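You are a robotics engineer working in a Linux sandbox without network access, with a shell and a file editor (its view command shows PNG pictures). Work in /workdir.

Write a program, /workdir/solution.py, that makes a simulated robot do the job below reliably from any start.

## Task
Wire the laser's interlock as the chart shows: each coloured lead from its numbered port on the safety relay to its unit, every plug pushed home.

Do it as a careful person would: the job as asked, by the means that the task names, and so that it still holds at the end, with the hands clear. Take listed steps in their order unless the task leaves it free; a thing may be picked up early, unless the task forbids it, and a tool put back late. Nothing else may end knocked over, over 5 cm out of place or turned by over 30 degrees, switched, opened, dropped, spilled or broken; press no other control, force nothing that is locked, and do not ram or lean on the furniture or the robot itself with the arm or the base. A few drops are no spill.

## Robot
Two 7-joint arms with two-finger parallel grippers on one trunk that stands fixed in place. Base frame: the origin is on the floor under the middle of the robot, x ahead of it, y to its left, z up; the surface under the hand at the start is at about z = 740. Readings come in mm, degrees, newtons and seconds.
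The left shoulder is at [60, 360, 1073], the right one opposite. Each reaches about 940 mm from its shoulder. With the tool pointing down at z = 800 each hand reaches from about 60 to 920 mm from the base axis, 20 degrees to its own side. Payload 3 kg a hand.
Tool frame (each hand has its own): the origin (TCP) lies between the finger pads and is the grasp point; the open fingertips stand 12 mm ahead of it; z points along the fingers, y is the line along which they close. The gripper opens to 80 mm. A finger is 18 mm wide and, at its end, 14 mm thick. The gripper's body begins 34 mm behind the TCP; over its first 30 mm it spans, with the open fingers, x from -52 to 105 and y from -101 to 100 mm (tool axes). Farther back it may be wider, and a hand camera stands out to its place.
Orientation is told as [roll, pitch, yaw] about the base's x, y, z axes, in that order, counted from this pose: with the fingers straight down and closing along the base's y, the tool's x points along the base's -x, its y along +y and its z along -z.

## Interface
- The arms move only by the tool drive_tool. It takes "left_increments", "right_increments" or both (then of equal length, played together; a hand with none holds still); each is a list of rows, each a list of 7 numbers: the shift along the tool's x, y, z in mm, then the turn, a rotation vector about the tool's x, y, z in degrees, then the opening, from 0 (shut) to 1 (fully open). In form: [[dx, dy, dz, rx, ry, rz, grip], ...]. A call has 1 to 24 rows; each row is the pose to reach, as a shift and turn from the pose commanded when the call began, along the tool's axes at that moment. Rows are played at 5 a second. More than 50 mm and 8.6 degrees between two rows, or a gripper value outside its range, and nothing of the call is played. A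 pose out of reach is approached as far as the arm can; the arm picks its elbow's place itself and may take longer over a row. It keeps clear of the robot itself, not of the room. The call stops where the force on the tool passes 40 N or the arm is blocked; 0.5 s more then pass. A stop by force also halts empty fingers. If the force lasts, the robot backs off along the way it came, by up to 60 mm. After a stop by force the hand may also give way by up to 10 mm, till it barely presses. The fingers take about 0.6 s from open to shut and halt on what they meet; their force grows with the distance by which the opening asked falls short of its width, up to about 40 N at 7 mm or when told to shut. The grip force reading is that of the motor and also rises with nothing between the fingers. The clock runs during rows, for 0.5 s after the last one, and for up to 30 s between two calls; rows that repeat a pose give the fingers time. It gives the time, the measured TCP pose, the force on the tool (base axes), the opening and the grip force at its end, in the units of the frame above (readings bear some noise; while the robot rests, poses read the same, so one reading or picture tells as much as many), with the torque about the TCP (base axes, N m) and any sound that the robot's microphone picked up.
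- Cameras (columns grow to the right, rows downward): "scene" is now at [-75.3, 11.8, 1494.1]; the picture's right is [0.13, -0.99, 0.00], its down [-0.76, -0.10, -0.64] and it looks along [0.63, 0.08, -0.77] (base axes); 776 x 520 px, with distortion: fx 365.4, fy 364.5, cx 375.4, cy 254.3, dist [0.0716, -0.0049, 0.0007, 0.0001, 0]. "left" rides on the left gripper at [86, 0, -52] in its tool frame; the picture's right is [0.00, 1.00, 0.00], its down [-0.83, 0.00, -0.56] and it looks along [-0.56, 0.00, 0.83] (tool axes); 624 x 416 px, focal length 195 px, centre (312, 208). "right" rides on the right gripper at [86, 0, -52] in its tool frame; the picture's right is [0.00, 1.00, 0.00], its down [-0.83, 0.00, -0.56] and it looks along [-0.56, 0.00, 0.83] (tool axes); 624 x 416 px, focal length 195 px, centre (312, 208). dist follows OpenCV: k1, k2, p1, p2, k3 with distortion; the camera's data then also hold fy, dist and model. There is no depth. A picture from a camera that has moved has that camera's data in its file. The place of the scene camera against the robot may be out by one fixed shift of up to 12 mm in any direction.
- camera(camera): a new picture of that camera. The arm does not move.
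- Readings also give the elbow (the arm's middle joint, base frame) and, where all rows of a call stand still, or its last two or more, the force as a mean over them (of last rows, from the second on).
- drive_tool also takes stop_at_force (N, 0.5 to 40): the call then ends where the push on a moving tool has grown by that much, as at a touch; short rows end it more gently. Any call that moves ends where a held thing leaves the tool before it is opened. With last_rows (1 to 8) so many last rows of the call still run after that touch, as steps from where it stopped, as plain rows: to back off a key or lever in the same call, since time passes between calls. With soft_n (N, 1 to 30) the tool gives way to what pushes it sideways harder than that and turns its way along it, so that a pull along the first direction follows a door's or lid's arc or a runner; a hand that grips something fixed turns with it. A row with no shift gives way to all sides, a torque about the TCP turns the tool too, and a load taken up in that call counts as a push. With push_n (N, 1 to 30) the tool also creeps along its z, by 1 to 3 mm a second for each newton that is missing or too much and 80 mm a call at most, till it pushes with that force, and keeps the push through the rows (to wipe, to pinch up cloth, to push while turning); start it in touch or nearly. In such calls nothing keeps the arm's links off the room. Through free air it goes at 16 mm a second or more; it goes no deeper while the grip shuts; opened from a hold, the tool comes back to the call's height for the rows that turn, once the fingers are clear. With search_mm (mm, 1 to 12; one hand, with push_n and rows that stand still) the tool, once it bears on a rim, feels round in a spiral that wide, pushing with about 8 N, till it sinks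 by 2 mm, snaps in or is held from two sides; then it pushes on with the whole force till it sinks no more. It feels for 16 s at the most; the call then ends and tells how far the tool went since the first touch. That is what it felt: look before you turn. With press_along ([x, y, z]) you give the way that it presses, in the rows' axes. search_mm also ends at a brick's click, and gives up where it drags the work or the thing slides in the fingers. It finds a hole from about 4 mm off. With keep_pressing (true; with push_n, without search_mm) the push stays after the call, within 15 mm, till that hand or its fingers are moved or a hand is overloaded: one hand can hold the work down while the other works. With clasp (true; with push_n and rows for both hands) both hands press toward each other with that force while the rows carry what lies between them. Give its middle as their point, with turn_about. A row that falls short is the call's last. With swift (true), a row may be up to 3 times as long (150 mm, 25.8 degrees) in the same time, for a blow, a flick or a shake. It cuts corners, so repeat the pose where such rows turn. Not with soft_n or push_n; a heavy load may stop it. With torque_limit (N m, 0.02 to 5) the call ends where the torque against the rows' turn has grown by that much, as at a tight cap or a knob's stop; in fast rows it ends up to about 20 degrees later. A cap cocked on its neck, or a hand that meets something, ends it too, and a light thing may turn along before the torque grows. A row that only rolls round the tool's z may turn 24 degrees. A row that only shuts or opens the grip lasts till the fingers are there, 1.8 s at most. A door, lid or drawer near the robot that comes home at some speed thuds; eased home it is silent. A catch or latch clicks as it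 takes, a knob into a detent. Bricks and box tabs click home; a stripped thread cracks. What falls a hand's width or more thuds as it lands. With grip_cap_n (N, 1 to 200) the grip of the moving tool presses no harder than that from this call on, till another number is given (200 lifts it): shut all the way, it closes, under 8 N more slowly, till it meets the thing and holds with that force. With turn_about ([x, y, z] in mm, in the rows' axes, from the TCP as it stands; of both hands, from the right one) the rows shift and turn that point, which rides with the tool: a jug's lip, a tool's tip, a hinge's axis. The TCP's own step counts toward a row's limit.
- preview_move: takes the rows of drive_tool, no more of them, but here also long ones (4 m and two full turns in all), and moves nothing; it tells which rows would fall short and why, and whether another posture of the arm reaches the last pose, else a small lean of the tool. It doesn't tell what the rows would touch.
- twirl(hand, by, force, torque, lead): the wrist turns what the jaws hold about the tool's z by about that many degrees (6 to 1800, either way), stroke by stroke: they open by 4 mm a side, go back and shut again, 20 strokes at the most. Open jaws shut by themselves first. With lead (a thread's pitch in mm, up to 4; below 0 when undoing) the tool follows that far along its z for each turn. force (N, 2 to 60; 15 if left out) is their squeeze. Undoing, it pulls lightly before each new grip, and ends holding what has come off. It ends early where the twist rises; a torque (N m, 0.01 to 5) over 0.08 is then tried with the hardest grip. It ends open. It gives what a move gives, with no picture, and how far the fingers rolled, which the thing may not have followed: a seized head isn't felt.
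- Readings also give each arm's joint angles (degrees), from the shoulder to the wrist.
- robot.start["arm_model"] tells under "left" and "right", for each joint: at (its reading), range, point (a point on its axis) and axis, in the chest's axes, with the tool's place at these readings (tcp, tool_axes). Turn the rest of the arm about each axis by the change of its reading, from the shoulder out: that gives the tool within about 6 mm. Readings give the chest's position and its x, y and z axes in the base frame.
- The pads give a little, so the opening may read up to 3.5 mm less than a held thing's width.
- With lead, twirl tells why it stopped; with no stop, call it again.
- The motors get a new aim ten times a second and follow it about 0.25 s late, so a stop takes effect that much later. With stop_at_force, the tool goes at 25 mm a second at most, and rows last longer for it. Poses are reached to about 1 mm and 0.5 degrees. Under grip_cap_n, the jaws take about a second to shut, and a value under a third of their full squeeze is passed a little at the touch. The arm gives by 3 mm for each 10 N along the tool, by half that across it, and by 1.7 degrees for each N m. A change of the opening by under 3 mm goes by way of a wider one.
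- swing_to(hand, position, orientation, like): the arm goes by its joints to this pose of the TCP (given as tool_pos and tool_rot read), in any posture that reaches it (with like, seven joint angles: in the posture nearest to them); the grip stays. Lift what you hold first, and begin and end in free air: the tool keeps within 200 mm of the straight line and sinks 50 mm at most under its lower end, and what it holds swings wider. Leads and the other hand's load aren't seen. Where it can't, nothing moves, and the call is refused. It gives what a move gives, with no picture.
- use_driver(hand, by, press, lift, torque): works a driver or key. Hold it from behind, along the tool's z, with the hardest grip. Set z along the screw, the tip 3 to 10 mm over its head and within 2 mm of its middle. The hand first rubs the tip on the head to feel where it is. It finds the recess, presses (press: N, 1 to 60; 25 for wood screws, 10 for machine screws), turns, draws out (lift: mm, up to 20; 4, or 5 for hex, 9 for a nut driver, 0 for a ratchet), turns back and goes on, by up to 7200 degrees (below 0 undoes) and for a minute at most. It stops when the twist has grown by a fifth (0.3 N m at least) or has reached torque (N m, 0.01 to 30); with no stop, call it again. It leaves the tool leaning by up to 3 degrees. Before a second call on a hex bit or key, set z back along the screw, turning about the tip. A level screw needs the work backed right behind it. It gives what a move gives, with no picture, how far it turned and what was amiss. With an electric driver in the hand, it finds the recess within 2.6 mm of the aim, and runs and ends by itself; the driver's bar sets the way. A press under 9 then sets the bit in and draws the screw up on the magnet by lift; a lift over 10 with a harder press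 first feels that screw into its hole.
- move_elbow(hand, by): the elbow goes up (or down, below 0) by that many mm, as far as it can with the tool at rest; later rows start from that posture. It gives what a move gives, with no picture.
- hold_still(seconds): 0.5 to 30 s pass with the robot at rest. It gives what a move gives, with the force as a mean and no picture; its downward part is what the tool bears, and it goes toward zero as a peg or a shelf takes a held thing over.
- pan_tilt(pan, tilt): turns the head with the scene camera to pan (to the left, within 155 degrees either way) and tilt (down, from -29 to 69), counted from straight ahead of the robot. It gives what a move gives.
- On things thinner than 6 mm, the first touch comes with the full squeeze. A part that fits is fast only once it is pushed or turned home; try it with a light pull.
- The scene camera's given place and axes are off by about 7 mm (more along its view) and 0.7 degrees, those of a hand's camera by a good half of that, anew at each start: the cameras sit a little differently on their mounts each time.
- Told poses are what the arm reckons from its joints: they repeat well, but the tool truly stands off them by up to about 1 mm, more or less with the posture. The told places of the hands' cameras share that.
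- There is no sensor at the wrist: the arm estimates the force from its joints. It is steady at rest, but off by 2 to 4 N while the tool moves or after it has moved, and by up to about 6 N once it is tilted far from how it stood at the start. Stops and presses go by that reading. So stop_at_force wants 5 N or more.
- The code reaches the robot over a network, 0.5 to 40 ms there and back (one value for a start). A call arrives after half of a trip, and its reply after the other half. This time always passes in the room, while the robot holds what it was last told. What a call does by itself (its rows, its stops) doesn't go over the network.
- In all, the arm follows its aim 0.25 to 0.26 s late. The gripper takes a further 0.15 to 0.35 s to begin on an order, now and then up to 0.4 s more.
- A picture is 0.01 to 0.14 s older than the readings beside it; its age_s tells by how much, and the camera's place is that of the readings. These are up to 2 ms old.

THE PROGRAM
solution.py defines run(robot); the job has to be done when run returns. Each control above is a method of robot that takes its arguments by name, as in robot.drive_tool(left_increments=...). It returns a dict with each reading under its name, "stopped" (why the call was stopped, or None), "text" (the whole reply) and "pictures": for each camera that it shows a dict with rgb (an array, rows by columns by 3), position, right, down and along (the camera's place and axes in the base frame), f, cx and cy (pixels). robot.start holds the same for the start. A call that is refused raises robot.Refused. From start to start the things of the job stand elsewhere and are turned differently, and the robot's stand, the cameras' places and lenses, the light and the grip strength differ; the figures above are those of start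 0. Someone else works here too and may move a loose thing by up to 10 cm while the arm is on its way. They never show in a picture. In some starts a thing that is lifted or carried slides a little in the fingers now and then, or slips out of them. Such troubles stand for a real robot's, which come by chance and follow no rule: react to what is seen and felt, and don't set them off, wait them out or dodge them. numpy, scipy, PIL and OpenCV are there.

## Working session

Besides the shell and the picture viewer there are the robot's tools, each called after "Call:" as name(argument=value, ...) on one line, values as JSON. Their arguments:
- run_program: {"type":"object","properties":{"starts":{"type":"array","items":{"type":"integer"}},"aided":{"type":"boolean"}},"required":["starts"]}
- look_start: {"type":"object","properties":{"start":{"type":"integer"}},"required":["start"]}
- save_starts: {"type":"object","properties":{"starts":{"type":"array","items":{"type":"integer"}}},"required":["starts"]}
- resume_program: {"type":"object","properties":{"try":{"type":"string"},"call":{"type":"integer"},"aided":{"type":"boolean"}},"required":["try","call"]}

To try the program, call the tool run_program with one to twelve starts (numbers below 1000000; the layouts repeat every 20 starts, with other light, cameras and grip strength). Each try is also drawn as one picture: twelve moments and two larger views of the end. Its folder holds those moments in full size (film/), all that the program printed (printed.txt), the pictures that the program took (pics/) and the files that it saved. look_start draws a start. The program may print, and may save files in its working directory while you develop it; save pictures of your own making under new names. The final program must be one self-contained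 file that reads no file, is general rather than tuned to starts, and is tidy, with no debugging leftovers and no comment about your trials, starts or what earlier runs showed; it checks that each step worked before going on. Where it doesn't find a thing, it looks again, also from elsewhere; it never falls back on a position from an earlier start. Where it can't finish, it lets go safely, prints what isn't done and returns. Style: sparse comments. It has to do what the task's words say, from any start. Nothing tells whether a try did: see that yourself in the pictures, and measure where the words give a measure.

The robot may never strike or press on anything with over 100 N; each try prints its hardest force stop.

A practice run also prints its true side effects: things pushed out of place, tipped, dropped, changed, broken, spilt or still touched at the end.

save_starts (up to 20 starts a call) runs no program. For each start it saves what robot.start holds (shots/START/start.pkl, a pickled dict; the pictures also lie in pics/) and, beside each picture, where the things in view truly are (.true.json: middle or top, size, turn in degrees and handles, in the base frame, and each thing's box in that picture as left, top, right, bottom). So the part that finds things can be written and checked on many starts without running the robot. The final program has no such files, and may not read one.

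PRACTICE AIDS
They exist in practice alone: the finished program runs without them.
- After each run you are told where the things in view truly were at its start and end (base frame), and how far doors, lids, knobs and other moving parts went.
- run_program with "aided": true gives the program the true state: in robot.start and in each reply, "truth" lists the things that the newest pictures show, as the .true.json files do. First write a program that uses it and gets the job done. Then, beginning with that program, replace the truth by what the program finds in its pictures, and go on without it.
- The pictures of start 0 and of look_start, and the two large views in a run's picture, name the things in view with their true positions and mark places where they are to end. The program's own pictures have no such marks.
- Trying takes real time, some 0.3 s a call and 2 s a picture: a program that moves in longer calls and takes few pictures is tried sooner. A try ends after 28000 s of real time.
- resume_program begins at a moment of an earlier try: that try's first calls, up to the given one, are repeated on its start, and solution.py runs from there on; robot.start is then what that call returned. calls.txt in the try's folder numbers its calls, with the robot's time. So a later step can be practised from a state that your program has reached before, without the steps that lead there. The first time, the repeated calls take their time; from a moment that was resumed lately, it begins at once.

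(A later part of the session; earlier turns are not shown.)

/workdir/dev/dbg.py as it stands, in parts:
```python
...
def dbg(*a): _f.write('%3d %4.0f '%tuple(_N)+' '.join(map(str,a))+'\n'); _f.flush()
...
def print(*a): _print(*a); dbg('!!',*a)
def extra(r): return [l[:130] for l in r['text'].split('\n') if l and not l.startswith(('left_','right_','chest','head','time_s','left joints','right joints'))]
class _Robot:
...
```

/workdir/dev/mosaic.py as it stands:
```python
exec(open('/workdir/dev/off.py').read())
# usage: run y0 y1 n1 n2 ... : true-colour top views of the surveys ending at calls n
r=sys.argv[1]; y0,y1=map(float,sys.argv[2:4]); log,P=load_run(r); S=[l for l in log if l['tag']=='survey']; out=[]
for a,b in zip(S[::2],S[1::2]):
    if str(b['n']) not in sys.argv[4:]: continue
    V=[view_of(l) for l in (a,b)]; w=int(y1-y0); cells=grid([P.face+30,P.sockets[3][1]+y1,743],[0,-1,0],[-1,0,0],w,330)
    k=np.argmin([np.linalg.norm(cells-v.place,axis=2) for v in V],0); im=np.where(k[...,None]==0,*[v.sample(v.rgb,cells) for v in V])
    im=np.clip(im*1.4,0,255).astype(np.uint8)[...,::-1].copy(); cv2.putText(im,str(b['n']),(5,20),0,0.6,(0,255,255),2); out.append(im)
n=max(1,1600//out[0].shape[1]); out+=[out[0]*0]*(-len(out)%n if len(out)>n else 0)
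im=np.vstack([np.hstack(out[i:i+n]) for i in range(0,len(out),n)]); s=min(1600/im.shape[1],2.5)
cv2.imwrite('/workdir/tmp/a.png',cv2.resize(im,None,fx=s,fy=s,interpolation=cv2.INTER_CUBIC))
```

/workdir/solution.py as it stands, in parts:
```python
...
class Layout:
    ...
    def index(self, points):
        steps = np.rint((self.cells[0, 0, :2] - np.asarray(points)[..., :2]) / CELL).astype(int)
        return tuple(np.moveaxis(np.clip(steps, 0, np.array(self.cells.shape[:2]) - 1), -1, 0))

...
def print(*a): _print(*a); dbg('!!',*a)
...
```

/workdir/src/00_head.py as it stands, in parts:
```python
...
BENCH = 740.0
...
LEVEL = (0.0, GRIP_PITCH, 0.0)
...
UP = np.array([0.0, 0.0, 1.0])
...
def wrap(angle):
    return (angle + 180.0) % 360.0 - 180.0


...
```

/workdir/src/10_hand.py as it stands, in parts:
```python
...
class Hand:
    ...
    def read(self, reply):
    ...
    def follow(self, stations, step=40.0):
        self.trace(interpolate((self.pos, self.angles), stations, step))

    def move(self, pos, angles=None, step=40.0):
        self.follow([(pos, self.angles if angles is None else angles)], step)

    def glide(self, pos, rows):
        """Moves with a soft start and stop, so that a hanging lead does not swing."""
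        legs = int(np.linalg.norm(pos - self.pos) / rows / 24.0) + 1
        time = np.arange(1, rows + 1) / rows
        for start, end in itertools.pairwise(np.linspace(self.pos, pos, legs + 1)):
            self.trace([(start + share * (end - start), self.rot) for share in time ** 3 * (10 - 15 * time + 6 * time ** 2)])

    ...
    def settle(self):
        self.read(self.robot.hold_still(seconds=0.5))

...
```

View /workdir/runs/014_start36/film.png

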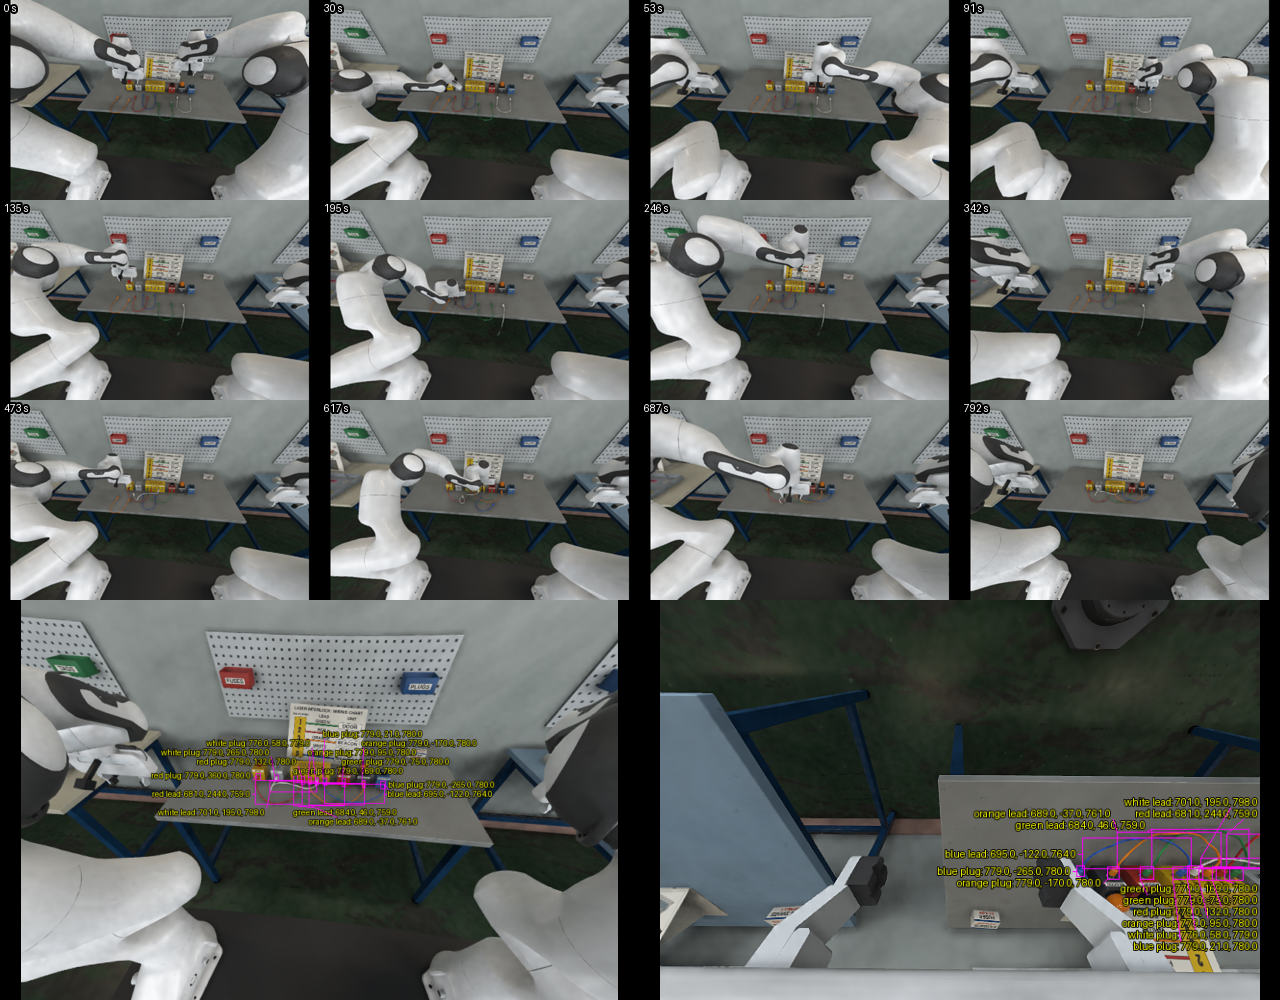

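```bash
cd /workdir; sed -i "s/('left_','right_','chest','head','time_s','left joints','right joints')/('left_','right_','chest','head','time_s','left joints','right joints','stops so far')/" dev/dbg.py; sed "s/'stops so far[^']*'//" runs/014_start36/dbg.txt | grep -v "play . {} .*\[\]" | cut -c1-260 | head -90 | grep -v "push_n': \(5\|22\)"
```

```text
  4   10    OFF [ 1.7  1.2 -1.5] [-0.   0.3  0.2] F [ 0.7 -0.1  1. ] [  5.5   6.9  27.5 128.2 -35.2  28.9  61. ]
  9   19    swing left [ 599.2  200.8 1000. ] max x 599 (ends 599 599) min z 845
 24   40    swing right [ 599.2  -79.2 1000. ] max x 599 (ends 399 599) min z 855
 39   61    swing right [ 400. -600. 1050.] max x 462 (ends 400 399) min z 820
 40   66    OFF [ 1.6  2.  -1.2] [-0.   0.3  0.3] F [ 0.2  0.2 -0.7] [-46.   37.8  91.4 112.6 -57.7  64.6  66.1]
 43   69 PANEL 794.3 94.0 [ 5.4 -3.3  1.5 -0.1  0.   0.6] [-0.5  1.3  1.3 -0.1  0.2  0.3] {'green': [74, -170], 'red': [265, 37], 'orange': [0, -265], 'white': [170, -37], 'blue': [-73, -360]}
 48   78    swing right [ 579.3 -243.4  980. ] max x 579 (ends 399 579) min z 980
 51   80 SEE {'red': [(-103, 62, -2), (-101, 183, 0)], 'orange': [(-125, 350, -11), (-149, 232, -12)], 'green': [(-173, -50, 4), (-163, -169, 4)], 'blue': [(-58, -8, 5), (-70, 111, 5)], 'white': [(-68, -226, -3), (-76, -346, -5)]} {'blue': {'red'}} parks 1
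 51   80 MOVE right white [ -68.2 -226.8    7.3] -4 -> [-105. -267.   45.] hoist -367 grip 0.0 cpu 0.3
 59   92    close [ -68.9 -226.8    7.3] [-4.4  0. ] best 0.0 [  0.  -25.   -4.4] 26.0 1.5 truth [(array([ 1.6,  1.1, -0.3]), -4.0, 90)]
 64   98    play r {'stop_at_force': 8} [ -70.1 -226.8   16.3] F [ 1.4 -1.8  0. ] gap 25.6 []
 71  118    play r {'stop_at_force': 8} [-106.7 -265.8   16.9] F [ 1.7 -1.7 -0.2] gap 13.4 []
 79  128    OFF [ 1.7  1.7 -1.8] [0.4 0.7 0.3] F [-0.4  0.9 -0.6] [-76.6  42.4  87.6 122.7 -44.8  69.8  34.4]
 82  130 SEE {'red': [(-103, 62, -1), (-101, 182, 0)], 'orange': [(-124, 350, -11), (-149, 232, -12)], 'green': [(-173, -50, 5), (-163, -169, 5)], 'blue': [(-58, -8, 5), (-70, 110, 5)], 'white': [(-163, -274, 12)]} {'blue': {'red'}} parks 1
 82  130 MOVE left red [-103.3   62.3    7.3] -2 -> port 2  grip 0.0 cpu 0.2
 90  142    close [-103.6   63.2    7.3] [-1.2  0. ] best 0.0 [  0.  -25.   -1.2] 26.0 1.5 truth [(array([ 0.3,  0.9, -0.3]), -1.0, 90)]
 95  148    play l {'stop_at_force': 8} [-105.2   63.3   16.4] F [ 0.8 -0.4 -0.8] gap 25.6 []
 99  153    held [-9.41, 0.98] back 35.0 truth (array([ 2.3,  0.8, -9.1]), 0.0, 90)
101  157    play l {'stop_at_force': 8} [-26.8  37.8  49.2] F [ 3.2  0.8 -2.4] gap 13.4 ["stopped in row 12 (left hand): the force on the tool changed by as much as was asked; the commanded pose now lies on the row's lin"]
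114  176 SEE {'red': [(-100, 181, 14)], 'orange': [(-149, 232, -11), (-125, 350, -11)], 'green': [(-173, -50, 3), (-163, -170, 4)], 'blue': [(-70, 111, 5), (-58, -8, 5)], 'white': [(-164, -274, 11)]} {'blue': {'red'}} parks 1
114  176 MOVE left red [-100.4  181.9    7.3] 15 -> unit of port 2  grip 0.0 cpu 0.2
122  189    close [-100.7  182.     7.3] [14.2  0. ] best 0.0 [  0.  -25.   14.2] 26.0 1.5 truth [(array([ 0.6,  0.7, -0.3]), 14.0, 90)]
127  195    play l {'stop_at_force': 8} [-102.6  182.1   15.5] F [ 0.8 -0.9  0.7] gap 25.9 []
131  200    held [-7.53, 0.98] back 35.0 truth (array([ 3.2,  0.1, -7.6]), 1.0, 90)
133  203    play l {'stop_at_force': 8} [-27.5 265.6  48. ] F [ 1.1 -1.6 -2.3] gap 13.8 ["stopped in row 11 (left hand): the force on the tool changed by as much as was asked; the commanded pose now lies on the row's lin"]
146  221 SEE {'orange': [(-125, 350, -11), (-149, 232, -12)], 'green': [(-173, -50, 4), (-163, -169, 5)], 'blue': [(-58, -8, 5), (-70, 111, 5)], 'white': [(-165, -274, 12)]} {'blue': {'red'}} parks 3
146  221 MOVE left green [-163.5 -169.9    7.3] 5 -> unit of port 1 hoist -130 grip 0.0 cpu 0.4
154  234    close [-163.1 -169.9    7.3] [4.7 0. ] best 0.0 [  0.  -25.    4.7] 26.0 1.5 truth [(array([ 0.8,  1.4, -0.3]), 5.0, 90)]
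159  240    play l {'stop_at_force': 8} [-165.4 -169.5   16.1] F [ 0.  -0.9  1. ] gap 26.6 []
161  246    OFF [ 2.6  0.5 -0.5] [-0.4  0.2  0. ] F [ 0.4 -0.5 -1.4] [-19.1  29.2  56.9  95.8 -47.1  52.6  54.5]
167  258    held [-8.64, 0.99] back 35.0 truth (array([ 2.8, -0.3, -8.7]), 0.0, 91)
169  262    play l {'stop_at_force': 8} [ -27.2 -169.3   48.4] F [ 1.5 -0.7 -1.6] gap 13.4 ["stopped in row 12 (left hand): the force on the tool changed by as much as was asked; the commanded pose now lies on the row's lin"]
182  283 SEE {'orange': [(-149, 232, -12), (-124, 350, -11)], 'green': [(-227, -52, 68)], 'blue': [(-58, -8, 6), (-70, 110, 5)], 'white': [(-165, -274, 12)]} {'blue': {'red'}} parks 3
182  283 MOVE left green [-227.8  -52.4    7.3] 69 -> port 1  grip 0.0 cpu 0.4
185  294    swing left [579.3  41.7 980. ] max x 584 (ends 581 579) min z 918
191  299    close [-228.   -52.9    7.3] [67.4  0. ] best 0.0 [  0.  -25.   67.4] 26.0 1.5 truth [(array([ 1.9,  1.2, -0.3]), 69.0, 90)]
196  306    play l {'stop_at_force': 8} [-227.9  -54.2   15.9] F [-0.7  0.   1.1] gap 25.9 []
201  315    held [-9.1, 0.97] back 35.0 truth (array([ 3.2,  0. , -8.5]), 1.0, 90)
203  319    play l {'stop_at_force': 8} [-27.5  74.6  48.8] F [ 0.2  0.3 -1.9] gap 13.4 ["stopped in row 13 (left hand): the force on the tool changed by as much as was asked; the commanded pose now lies on the row's lin"]
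216  338 SEE {'orange': [(-149, 232, -11), (-125, 350, -11)], 'blue': [(-58, -9, 5), (-70, 110, 5)], 'white': [(-165, -274, 12)]} {'blue': {'green', 'red'}} parks 0
216  338 MOVE right white [-165.7 -274.3    7.3] 12 -> port 4 hoist -17 grip 0.0 cpu 0.2
219  347    swing right [ 579.3 -180.3  980. ] max x 579 (ends 579 579) min z 928
225  352    close [-165.8 -274.7    7.3] [12.5  0. ] best 0.0 [  0.  -25.   12.5] 26.0 1.5 truth [(array([ 0.6,  0.6, -0.3]), 12.0, 90)]
230  358    play r {'stop_at_force': 8} [-167.7 -275.4   16.3] F [ 1.7 -1.1 -0.4] gap 25.9 []
238  378    held [-8.4, 0.82] back 35.0 truth (array([ 2.7,  0.6, -8.6]), -12.0, 89)
240  382    play r {'stop_at_force': 8} [-26.7 -35.8  49. ] F [ 4.1  2.4 -2.5] gap 13.1 ["stopped in row 13 (right hand): the force on the tool changed by as much as was asked; the commanded pose now lies on the row's li"]
247  394    swing right [ 579.3 -243.4  980. ] max x 593 (ends 580 579) min z 943
254  402 SEE {'orange': [(-125, 350, -11), (-149, 232, -12)], 'blue': [(-58, -8, 5), (-70, 110, 5)], 'white': [(-176, -9, 1)]} {'blue': {'red'}} parks 3
254  402 MOVE left white [-176.8   -9.1    7.3] 2 -> unit of port 4  grip 0.0 cpu 0.2
257  411    swing left [579.3  84.9 980. ] max x 579 (ends 578 579) min z 833
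263  416    close [-177.    -7.5    7.3] [3.2 0. ] best 3.8 [  0.  -25.   -6.8] 30.5 9.0 truth [(array([ 0.6,  1.3, -0.3]), 2.0, 90)]
268  421    play l {'stop_at_force': 8} [-186.2   -8.    16. ] F [-0.6  0.   1. ] gap 25.9 []
273  429    held [-13.07, 0.8] back 42.5 truth (array([22.2, -0. , -8.7]), -178.0, 89)
275  432    play l {'stop_at_force': 8} [-45.2 169.7  53.1] F [-0.2 -0.9 -0.4] gap 13.4 ["stopped in row 7 (left hand): the force on the tool changed by as much as was asked; the commanded pose now lies on the row's line"]
276  440    play l {'push_n': 12, 'search_mm': 4} [-34.9 171.2  49.7] F [-0.9 -1.2 -0.2] gap 13.4 ['the left tool went since the first touch: [10.0, 1.7, -3.5]', 'stopped in row 7 (left hand): it sank and bears again, or is held from two sides; the commanded p
280  448    OFF [ 1.4 -1.9 -2.2] [ 0.3  0.1 -0.1] F [ 2.1 -5.9 -7.9] [-54.9  60.1  71.6 112.2 -89.6  49.2  59.4]
281  450    OFF [  0.6   7.2 -35.7] [2.1 1.5 0.7] F [  2.1  -2.3 -12.9] [-55.   57.5  72.8 111.7 -85.6  52.1  57.3]
281  450    play l {} [-78.9 176.6 174.3] F [  2.1  -2.3 -12.9] gap 66.2 [, 'stopped in row 2 (left hand): the force on the tool passed its limit at 48 N (the readings are from after the stop); the commanded']
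282  452    OFF [106.8 -52.7 -70.4] [  4.4 -20.7   0.1] F [  6.1  -6.2 -12.2] [-57.8  56.3  74.9 114.6 -79.7  57.8  54.5]
282  452    play l {} [-108.2  189.9  169.6] F [  6.1  -6.2 -12.2] gap 80.0 [, 'stopped in row 3 (left hand): the force on the tool passed its limit at 45 N (the readings are from after the stop); the commanded']
282  452 !! the left hand did not get through: stopped in row 3 (left hand): the force on the tool passed its limit at 45 N (the readings are from after the stop); the commanded pose is now the measured one
283  453    OFF [  0.3  -1.6 -24.4] [2.  0.7 0.4] F [ 0.7 -6.5 -5.1] [-56.8  54.4  75.9 113.6 -77.6  60.7  53.9]
283  453    play l {} [-107.9  188.3  185.6] F [ 0.7 -6.5 -5.1] gap 80.0 ['heard: pop', , 'stopped in row 2 (left hand): the force on the tool passed its limit at 56 N (the readings are from after the stop); the commanded']
285  455    play l {} [-215.5  243.9  239.8] F [ 0.2 -0.2 -0.9] gap 80.0 ['heard: thud', ]
292  463 SEE {'orange': [(-124, 350, -11), (-149, 232, -11)], 'blue': [(-70, 111, 5), (-73, -12, 7)]} {'blue': {'green', 'red', 'white'}} parks 0
292  463 MOVE left orange [-125.   350.8    7.3] -11 -> port 3 hoist -100 grip 0.0 cpu 0.1
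300  474    close [-125.5  350.6    7.3] [-11.8   0. ] best 0.0 [  0.  -25.  -11.8] 26.0 1.5 truth [(array([ 0.3,  1.4, -0.3]), -12.0, 90)]
305  480    play l {'stop_at_force': 8} [-127.2  351.4   16.2] F [-0.6  0.  -1.5] gap 26.2 []
313  501    held [-7.85, 0.99] back 35.0 truth (array([ 2. ,  0. , -8.8]), 0.0, 90)
315  504    play l {'stop_at_force': 8} [-26.9   0.9  48.4] F [ 1.8 -1.7 -0.8] gap 13.4 [, "stopped in row 12 (left hand): the force on the tool changed by as much as was asked; the commanded pose now lies on the row's lin"]
328  523 SEE {'orange': [(-169, -127, -45)], 'blue': [(-70, 111, 5), (-73, -11, 4)]} {'blue': {'green', 'orange', 'white'}} parks 0
328  523 MOVE right orange [-169.7 -127.3    7.3] -45 -> unit of port 3  grip 0.7 cpu 0.2
336  534    close [-169.6 -127.3    7.3] [-45.6   0. ] best 2.5 [  0.  -25.  -45.6] 21.0 1.5 truth [(array([ 0.8,  0.8, -0.3]), -46.0, 90)]
341  541    play r {'stop_at_force': 8} [-170.9 -126.2   17. ] F [ 1.8 -2.1  0.7] gap 21.1 []
345  547    held [-10.01, 0.99] back 35.0 truth (array([ 2. , -0.1, -9.2]), 0.0, 90)
347  551    play r {'stop_at_force': 8} [ -26.7 -264.    49.7] F [-0.3  1.3 -0.7] gap 13.1 [, "stopped in row 13 (right hand): the force on the tool changed by as much as was asked; the commanded pose now lies on the row's li"]
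```

```bash
cd /workdir; python3 dev/mosaic.py 014_start36 -520 330 51 82 254 292
```

```text
(no output)
```

View /workdir/tmp/a.png

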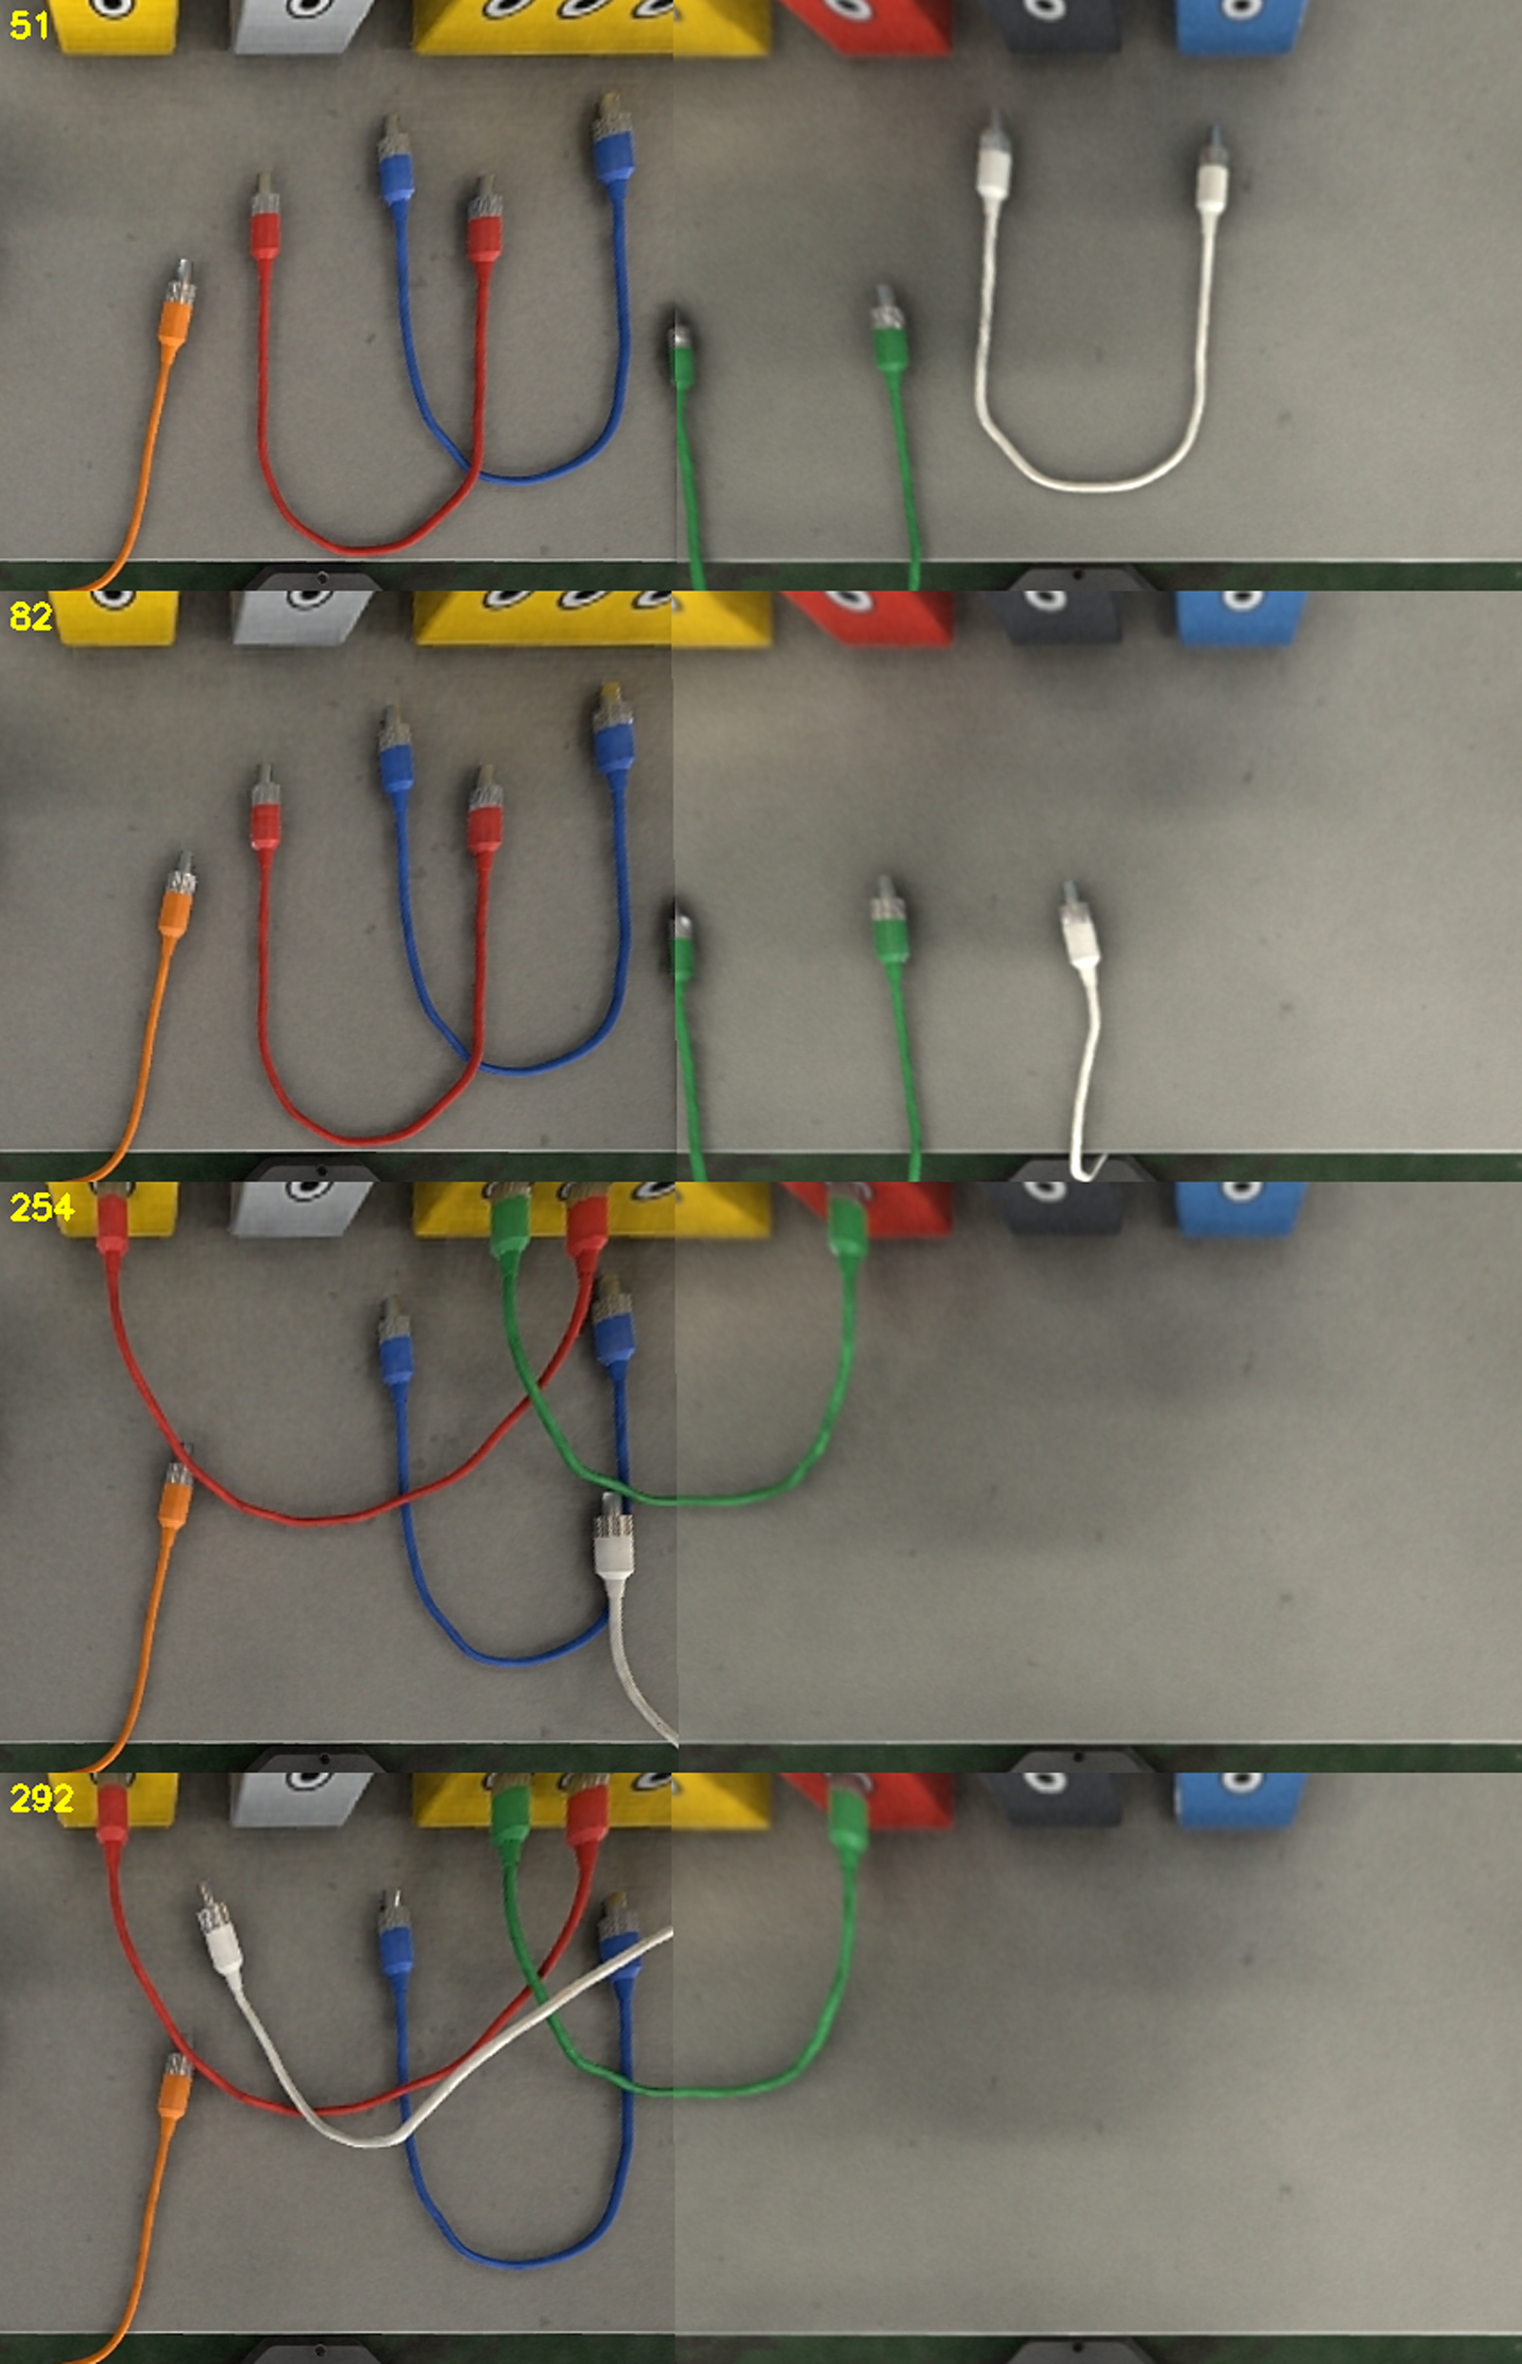

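```bash
cd /workdir; sed -n 60,74p runs/014_start36/calls.txt | cut -c1-200; cat dev/exp5.py; cat dev/base0.py | head -40; grep -h "MOVE\|SEE" runs/014_start*/dbg.txt | grep -c hoist
```

```text
60 94.0 s drive_tool
61 95.0 s hold_still
62 95.1 s camera
63 96.2 s drive_tool
64 97.9 s drive_tool
65 100.6 s drive_tool
66 104.1 s drive_tool
67 107.4 s drive_tool
68 110.0 s drive_tool
69 111.7 s drive_tool
70 115.4 s drive_tool
71 117.6 s drive_tool
72 119.3 s drive_tool
73 120.6 s drive_tool
74 122.0 s drive_tool
def tplugs(truth,c):
    return [(np.array(t['centre'],float),wrap(t['yaw']+90),t['tilt']) for t in truth if t['name']==c+' plug']
def run(robot):
  try:
    H=[Hand(robot,'left'),Hand(robot,'right')]
    for h in H: h.park(); say(h,'park')
    r=robot.camera(camera='scene'); xf,y3=locate_relay(r['pictures']['scene']); xf-=15; T=(0,-25,0)
    def other(c,A):
        r=robot.camera(camera='scene'); LOG.append(('lay','scene',r))
        P=[p for p in tplugs(r['truth'],c) if np.linalg.norm(p[0]-A.pos)>30]
        return (round(xf-P[0][0][0]),round(side*(P[0][0][1]-ys)),round(P[0][0][2]),round(side*P[0][1]),P[0][2]) if P else None
    for A,c,side,ys in ((H[1],'white',1,y3-560),(H[0],'orange',-1,y3+470)):
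        p,a,_=min(tplugs(r['truth'],c),key=lambda p:side*p[0][1])
        g=p-5*heading(a); g[2]=756
        S=[([xf-250,g[1],1000],(0,0,0)),(g+[0,0,60],(0,-25,a)),(g,(0,-25,a)),([xf-100,ys+side*100,1180],T),([xf-250,ys+side*100,980],T),([xf-42,ys,789],T)]
        A.begin(S); dbg(A.joints,A.reply['time_s']); A.opening=26
        A.follow([S[1],(g+[0,0,15],(0,-25,a))]); A.feel(g,(0,-25,a),3,8); A.set_fingers(0); say(A,'grip')
        for d0,lat,back,lat2,z2 in [(100,100,0,100,950),(100,100,100,100,980),(100,100,160,100,980),(100,100,100,160,980),(100,100,100,30,980),(70,60,130,120,1000),(70,140,130,140,1000),(70,100,60,100,1050)]:
            A.follow([([xf-100,A.pos[1],850],T),([xf-d0,ys+side*lat,1180],T)],step=30,pause=4); h=other(c,A)
            A.follow([([xf-d0,ys+side*lat,1135],T),([xf-d0-back,ys+side*lat2,z2],T)],step=22); m=other(c,A)
            A.follow([([xf-100,ys,830],T),([xf-42,ys,789],T)],step=25); e=other(c,A)
            dbg(c,(d0,lat,back,lat2,z2),'hang',h,'mid',m,'end',e,A.joints.round())
        A.move([xf-120,ys,789]); A.move([xf-120,ys,757],step=8); A.set_fingers(28); A.move(A.pos+[0,0,60]); A.park()
  except Trouble as e: dbg(e)
  finally: save()
import numpy as np, cv2, pickle
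from scipy.spatial.transform import Rotation as Rot
R0=np.diag([-1.,1.,-1.])
def rpy(r,p,y): return Rot.from_euler('xyz',[r,p,y],degrees=True).as_matrix()@R0
class Arm:
    def __init__(s,robot,side):
        s.robot=robot; s.side=side; s.grip=1.0; s.read(robot.start); s.cp=s.p.copy(); s.cR=s.R.copy()
    def read(s,r):
        s.r=r; s.p=np.array(r[s.side+'_tool_pos'],float); s.R=rpy(*r[s.side+'_tool_rot']); s.F=np.array(r[s.side+'_contact_force']); s.gap=r[s.side+'_finger_gap']
    def go(s,p,R=None,grip=None,step=45,astep=8,hold=0,**kw):
        p=np.array(p,float); R=s.cR if R is None else R
        if grip is not None: s.grip=grip
        p0,Ra=s.cp,s.cR
        rv=Rot.from_matrix(Ra.T@R).as_rotvec()
        n=max(1,int(np.ceil(max(np.linalg.norm(p-p0)/step,np.degrees(np.linalg.norm(rv))/astep))))
        poses=[(p0+(p-p0)*k/n,Ra@Rot.from_rotvec(rv*k/n).as_matrix()) for k in range(1,n+1)]
        poses+=[poses[-1]]*hold
        while poses:
            ch,poses=poses[:24],poses[24:]
            rows=[[*(s.cR.T@(q-s.cp)),*Rot.from_matrix(s.cR.T@Q).as_rotvec(degrees=True),s.grip] for q,Q in ch]
            r=s.robot.drive_tool(**{s.side+'_increments':[[float(v) for v in x] for x in rows]},**kw)
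            s.read(r); s.cp,s.cR=ch[-1]
            if r['stopped'] or 'push_n' in kw:
                s.cp,s.cR=s.p.copy(),s.R.copy(); break
        return r
LOG=[]
def shot(robot,cam,tag=''):
    r=robot.camera(camera=cam); LOG.append((tag,cam,r)); pickle.dump(LOG,open('log.pkl','wb')); return r['pictures'][cam]
43
```

```bash
cd /workdir; cat > dev/exp6.py <<'E'
np.set_printoptions(precision=0,suppress=True,linewidth=200)
def tp(truth,c): return [(np.array(t['centre'],float),wrap(t['yaw']+90),t['tilt']) for t in truth if t['name']==c+' plug']
def run(robot):
    global Arm
    Arm=lambda *a:None
    h=Hand(robot,'right'); h.opening=0.0; F,Y=794.3,94.0
    P=lambda d,y,z:np.array([F-d,Y+y,BENCH+z])
    def say(tag,n=1):
        for k in range(n):
            r=robot.camera(camera='scene')
            print(tag,r.get('time_s'),h.pos-P(0,0,0),[(p-P(0,0,0),round(a),t) for p,a,t in tp(r['truth'],'white') if np.linalg.norm(p-h.pos)>30])
            if n>1: h.settle()
    h.follow([(h.pos+25*UP,h.angles),(P(100,-227,88),LEVEL),(P(95,-346,355),LEVEL)],27.); say('355')
    h.glide(P(95,-346,440),14); say('440')
    h.glide(P(85,-367,440),10); say('across')
    h.glide(P(85,-367,390),6); say('390')
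    h.move(P(140,-367,310),step=27.); say('310')
    h.move(P(128,-333,236),step=27.); say('236')
    h.move(P(116,-300,163),step=27.); say('163')
    h.move(P(105,-267,90),step=27.); say('90')
    h.move(P(105,-267,45),step=27.); say('45')
E
cat src/00_head.py src/10_hand.py dev/exp6.py > solution.py
```

```text
(no output)
```

Call:
resume_program(try="014_start36", call=65, aided=true)

```text
start 36: the program ran to its end; ended at 118 s after 18 calls; force stops 0; side effects: il white lead a is still touched; picture: runs/015_start36/film.png
truly, at the start (base frame, mm): green lead middle [519.0, -24.0, 742.0]; green plug middle [627.0, 45.0, 747.0], turned -85.0 degrees; green plug middle [637.0, -74.0, 747.0], turned -85.0 degrees; red lead middle [584.0, 220.0, 744.0]; red plug middle [698.0, 279.0, 747.0], turned -90.0 degrees; red plug middle [696.0, 158.0, 747.0], turned -91.0 degrees; orange lead middle [551.0, 409.0, 743.0]; orange plug middle [674.0, 445.0, 747.0], turned -102.0 degrees; orange plug middle [650.0, 327.0, 747.0], turned -102.0 degrees; white lead middle [615.0, -184.0, 743.0]; white plug middle [732.0, -132.0, 747.0], turned -94.0 degrees; white plug middle [723.0, -252.0, 747.0], turned -94.0 degrees; blue lead middle [623.0, 135.0, 743.0]; blue plug middle [729.0, 207.0, 747.0], turned -84.0 degrees; blue plug middle [741.0, 88.0, 747.0], turned -84.0 degrees
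truly, at the end (base frame, mm): green lead middle [519.0, -24.0, 742.0]; green plug middle [627.0, 45.0, 747.0], turned -85.0 degrees; green plug middle [637.0, -74.0, 747.0], turned -85.0 degrees; red lead middle [584.0, 220.0, 744.0]; red plug middle [698.0, 279.0, 747.0], turned -90.0 degrees; red plug middle [696.0, 158.0, 747.0], turned -91.0 degrees; orange lead middle [551.0, 409.0, 743.0]; orange plug middle [674.0, 445.0, 747.0], turned -102.0 degrees; orange plug middle [650.0, 327.0, 747.0], turned -102.0 degrees; white lead middle [562.0, -191.0, 749.0]; white plug middle [697.0, -174.0, 775.0], turned -90.0 degrees; white plug middle [636.0, -284.0, 747.0], turned -114.0 degrees; blue lead middle [623.0, 135.0, 743.0]; blue plug middle [729.0, 207.0, 747.0], turned -84.0 degrees; blue plug middle [741.0, 88.0, 747.0], turned -84.0 degrees; wiring chart middle [1082.0, 35.0, 873.0], turned -96.0 degrees
355 None [ -95. -347.  354.] [(array([-122., -378.,   23.]), -132, 43)]
440 None [ -95. -346.  441.] [(array([-129., -384.,   67.]), -166, 14)]
across None [ -85. -367.  440.] [(array([-186., -348.,   66.]), -175, 1)]
390 None [ -85. -366.  390.] [(array([-183., -359.,   29.]), -166, 3)]
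310 None [-141. -367.  311.] [(array([-198., -372.,   20.]), -91, 51)]
236 None [-126. -333.  236.] [(array([-179., -370.,   10.]), -81, 81)]
163 None [-116. -301.  162.] [(array([-161., -386.,    7.]), -26, 90)]
90 None [-106. -267.   91.] [(array([-159., -380.,    7.]), -25, 90)]
45 None [-105. -268.   44.] [(array([-158., -378.,    7.]), -24, 90)]
```

```bash
cd /workdir; python3 - <<'E'
s=open('dev/exp6.py').read()
s=s[:s.index("    h.follow(")]+'''    h.follow([(h.pos+25*UP,h.angles),(P(100,-227,88),LEVEL),(P(95,-346,355),LEVEL)],27.)
    h.glide(P(95,-346,440),14); say('440',22)
'''
s=s.replace("print(tag,r.get('time_s'),h.pos-P(0,0,0),","print(h.reply['time_s'],").replace("(p-P(0,0,0),round(a),t)","p-P(0,0,0)")
open('dev/exp6b.py','w').write(s)
E
cat src/00_head.py src/10_hand.py dev/exp6b.py > solution.py
```

```text
(no output)
```

Call:
resume_program(try="014_start36", call=65, aided=true)

```text
start 36: the program ran to its end; ended at 131 s after 46 calls; force stops 0; side effects: il white lead a is still touched; picture: runs/016_start36/film.png
truly, at the start (base frame, mm): green lead middle [519.0, -24.0, 742.0]; green plug middle [627.0, 45.0, 747.0], turned -85.0 degrees; green plug middle [637.0, -74.0, 747.0], turned -85.0 degrees; red lead middle [584.0, 220.0, 744.0]; red plug middle [698.0, 279.0, 747.0], turned -90.0 degrees; red plug middle [696.0, 158.0, 747.0], turned -91.0 degrees; orange lead middle [551.0, 409.0, 743.0]; orange plug middle [674.0, 445.0, 747.0], turned -102.0 degrees; orange plug middle [650.0, 327.0, 747.0], turned -102.0 degrees; white lead middle [615.0, -184.0, 743.0]; white plug middle [732.0, -132.0, 747.0], turned -94.0 degrees; white plug middle [723.0, -252.0, 747.0], turned -94.0 degrees; blue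 lead middle [623.0, 135.0, 743.0]; blue plug middle [729.0, 207.0, 747.0], turned -84.0 degrees; blue plug middle [741.0, 88.0, 747.0], turned -84.0 degrees
truly, at the end (base frame, mm): green lead middle [519.0, -24.0, 742.0]; green plug middle [627.0, 45.0, 747.0], turned -85.0 degrees; green plug middle [637.0, -74.0, 747.0], turned -85.0 degrees; red lead middle [584.0, 220.0, 744.0]; red plug middle [698.0, 279.0, 747.0], turned -90.0 degrees; red plug middle [696.0, 158.0, 747.0], turned -91.0 degrees; orange lead middle [551.0, 409.0, 743.0]; orange plug middle [674.0, 445.0, 747.0], turned -102.0 degrees; orange plug middle [650.0, 327.0, 747.0], turned -102.0 degrees; white lead middle [630.0, -242.0, 1011.0]; white plug middle [707.0, -253.0, 1171.0], turned -90.0 degrees; white plug middle [626.0, -261.0, 803.0], turned 98.0 degrees; blue lead middle [623.0, 135.0, 743.0]; blue plug middle [729.0, 207.0, 747.0], turned -84.0 degrees; blue plug middle [741.0, 88.0, 747.0], turned -84.0 degrees
107.4 [array([-141., -285.,   68.])]
108.5 [array([-204., -333.,   68.])]
109.6 [array([-204., -422.,   79.])]
110.7 [array([-145., -363.,   63.])]
111.8 [array([-135., -297.,   65.])]
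112.8 [array([-188., -359.,   66.])]
113.9 [array([-201., -408.,   75.])]
115.0 [array([-156., -345.,   62.])]
116.1 [array([-140., -313.,   63.])]
117.2 [array([-179., -375.,   66.])]
118.2 [array([-195., -390.,   70.])]
119.3 [array([-161., -333.,   63.])]
120.4 [array([-144., -330.,   62.])]
121.5 [array([-175., -383.,   67.])]
122.5 [array([-191., -372.,   67.])]
123.6 [array([-162., -329.,   63.])]
124.7 [array([-147., -347.,   62.])]
125.8 [array([-173., -381.,   66.])]
126.9 [array([-187., -358.,   65.])]
128.0 [array([-165., -334.,   63.])]
129.0 [array([-159., -362.,   63.])]
130.1 [array([-168., -355.,   63.])]
```

```bash
cd /workdir; cat > dev/exp6c.py <<'E'
import time
np.set_printoptions(precision=0,suppress=True,linewidth=200)
def tp(truth,c): return [(np.array(t['centre'],float),wrap(t['yaw']+90),t['tilt']) for t in truth if t['name']==c+' plug']
def run(robot):
    global Arm
    Arm=lambda *a:None
    h=Hand(robot,'right'); h.opening=0.0; F,Y=794.3,94.0
    P=lambda d,y,z:np.array([F-d,Y+y,BENCH+z])
    def say(tag,n=1):
        out=[]
        for k in range(n):
            r=robot.camera(camera='scene')
            out+=[p-P(0,0,0) for p,a,t in tp(r['truth'],'white') if np.linalg.norm(p-h.pos)>30]
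            if n>1: time.sleep(0.13)
        print(tag,h.reply['time_s'],np.mean(out,0),np.ptp(out,axis=0)/2)
    h.follow([(h.pos+25*UP,h.angles),(P(100,-227,88),LEVEL),(P(95,-346,370),LEVEL)],27.); say('370')
    h.move(P(95,-346,415),step=1.9); h.glide(P(95,-346,440),6); say('440',7)
    h.glide(P(85,-100,440),19); say('across',7)
    h.glide(P(85,-367,440),24); say('across',7)
    h.glide(P(85,-367,398),8); say('398',7)
    h.glide(P(85,-367,440),14); say('440',7)
E
cat src/00_head.py src/10_hand.py dev/exp6c.py > solution.py
```

```text
(no output)
```

Call:
resume_program(try="014_start36", call=65, aided=true)

```text
start 36: the program ran to its end; ended at 133 s after 43 calls; force stops 0; side effects: il white lead a is still touched; picture: runs/017_start36/film.png
truly, at the start (base frame, mm): green lead middle [519.0, -24.0, 742.0]; green plug middle [627.0, 45.0, 747.0], turned -85.0 degrees; green plug middle [637.0, -74.0, 747.0], turned -85.0 degrees; red lead middle [584.0, 220.0, 744.0]; red plug middle [698.0, 279.0, 747.0], turned -90.0 degrees; red plug middle [696.0, 158.0, 747.0], turned -91.0 degrees; orange lead middle [551.0, 409.0, 743.0]; orange plug middle [674.0, 445.0, 747.0], turned -102.0 degrees; orange plug middle [650.0, 327.0, 747.0], turned -102.0 degrees; white lead middle [615.0, -184.0, 743.0]; white plug middle [732.0, -132.0, 747.0], turned -94.0 degrees; white plug middle [723.0, -252.0, 747.0], turned -94.0 degrees; blue lead middle [623.0, 135.0, 743.0]; blue plug middle [729.0, 207.0, 747.0], turned -84.0 degrees; blue plug middle [741.0, 88.0, 747.0], turned -84.0 degrees
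truly, at the end (base frame, mm): green lead middle [519.0, -24.0, 742.0]; green plug middle [627.0, 45.0, 747.0], turned -85.0 degrees; green plug middle [637.0, -74.0, 747.0], turned -85.0 degrees; red lead middle [584.0, 220.0, 744.0]; red plug middle [698.0, 279.0, 747.0], turned -90.0 degrees; red plug middle [696.0, 158.0, 747.0], turned -91.0 degrees; orange lead middle [551.0, 409.0, 743.0]; orange plug middle [674.0, 445.0, 747.0], turned -102.0 degrees; orange plug middle [650.0, 327.0, 747.0], turned -102.0 degrees; white lead middle [607.0, -268.0, 1018.0]; white plug middle [717.0, -273.0, 1170.0], turned -90.0 degrees; white plug middle [545.0, -290.0, 818.0], turned 98.0 degrees; blue lead middle [623.0, 135.0, 743.0]; blue plug middle [729.0, 207.0, 747.0], turned -84.0 degrees; blue plug middle [741.0, 88.0, 747.0], turned -84.0 degrees
370 104.3 [-214. -364.   28.] [0. 0. 0.]
440 111.4 [-172. -355.   67.] [29. 54.  4.]
across 117.0 [-163. -105.   65.] [22. 38.  2.]
across 123.5 [-158. -383.   65.] [16. 22.  2.]
398 126.9 [-168. -371.   34.] [122.  73.   8.]
440 131.4 [-154. -384.   82.] [ 92. 135.  14.]
```

```bash
cd /workdir; cat > dev/landstat.py <<'E'
import glob,re,sys,numpy as np
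rows=[]
for f in sorted(sum((glob.glob(f'/workdir/runs/{r}_*/dbg.txt') for r in sys.argv[1:]),[])):
    L=open(f).read().split('\n'); see=None; pend=None; ends=None
    for l in L:
        if 'PANEL' in l: ends=eval(l[l.index('{'):])
        if ' SEE ' in l:
            see=eval(l[l.index('{'):l.index('}')+1])
            if pend:
                c,y,land,sock,far,near=pend; P=see.get(c,[]); side=np.sign(land-y)
                if not sock and P: P=sorted(P,key=lambda p:np.hypot(p[0]+105,p[1]-y))[1:]
                p=P[0] if P else (0,land,0)
                rows.append((f.split('/')[-2],c[0],'S' if sock else 'P',-far[0],abs(land-far[1]),int(abs(land-y)),-p[0],int(side*(p[1]-land)),int(side*p[2])))
            pend=None
        m=re.search(r'MOVE \w+ (\w+) \[(.*?)\] \S+ -> (.*?) hoist (\S+)',l)
        if m:
            c=m[1]; pos=np.array(m[2].split(),float); sock='[' not in m[3]
            if sock:
                k=int(m[3][-1]); port=[74,37,0,-37,-74][k-1]; y=port if m[3].startswith('port') else [e for e in ends[c] if abs(e-port)>5][0]
            else: y=float(m[3].strip('[]').split()[1])
            far=max(see[c],key=lambda p:np.hypot(p[0]-pos[0],p[1]-pos[1])); pend=(c,y,int(m[4]),sock,far,pos)
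        if '!!' in l: pend=None
A=np.array([r[3:] for r in rows],float); print(len(rows))
for k,n in ((3,'depth'),(4,'dy'),(5,'yaw')): print(n,np.percentile(A[:,k],[0,2,10,25,50,75,90,98,100]).round())
print('run col kind fardepth travel offset | depth dy yaw')
for r in rows:
    if not(135<r[6]<205 and 0<r[7]<95 and -10<r[8]<75): print(*r)
E
python3 dev/landstat.py 012 013 014
```

```text
99
depth [  0.   0. 118. 150. 167. 174. 180. 194. 227.]
dy [-66. -27.  -1.   7.  21.  30.  39.  78.  92.]
yaw [-33. -17.   2.  20.  32.  40.  48.  59. 107.]
run col kind fardepth travel offset | depth dy yaw
012_start3 g S 63 245 99 106 -3 12
012_start5 b P 92 473 99 142 -9 2
012_start7 o P 151 130 99 175 0 19
012_start7 b P 92 49 100 0 0 0
013_start1 b P 93 516 99 178 -66 -16
013_start1 b P 172 205 99 0 0 0
013_start1 g S 161 313 60 173 -27 107
013_start17 w P 71 41 99 138 -4 11
013_start17 r S 69 117 100 112 0 8
013_start17 w S 101 269 20 171 -7 -33
013_start6 b S 83 293 80 128 32 24
013_start6 r S 64 102 100 118 22 20
013_start7 o P 150 111 99 177 -1 20
013_start7 g P 74 251 99 167 -1 21
013_start7 g S 102 275 20 118 66 8
014_start21 g P 117 125 100 0 0 0
014_start21 g S 152 353 100 156 -2 38
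014_start21 o S 100 312 80 169 -15 6
014_start22 g P 161 437 99 172 -3 18
014_start22 b S 86 268 100 118 22 21
014_start24 w S 95 291 21 169 -1 -30
014_start29 b P 94 448 99 121 -28 -11
014_start30 g P 75 597 99 0 0 0
014_start30 b S 76 274 100 113 58 27
014_start36 w P 76 21 100 0 0 0
014_start36 g S 173 80 40 227 78 68
```

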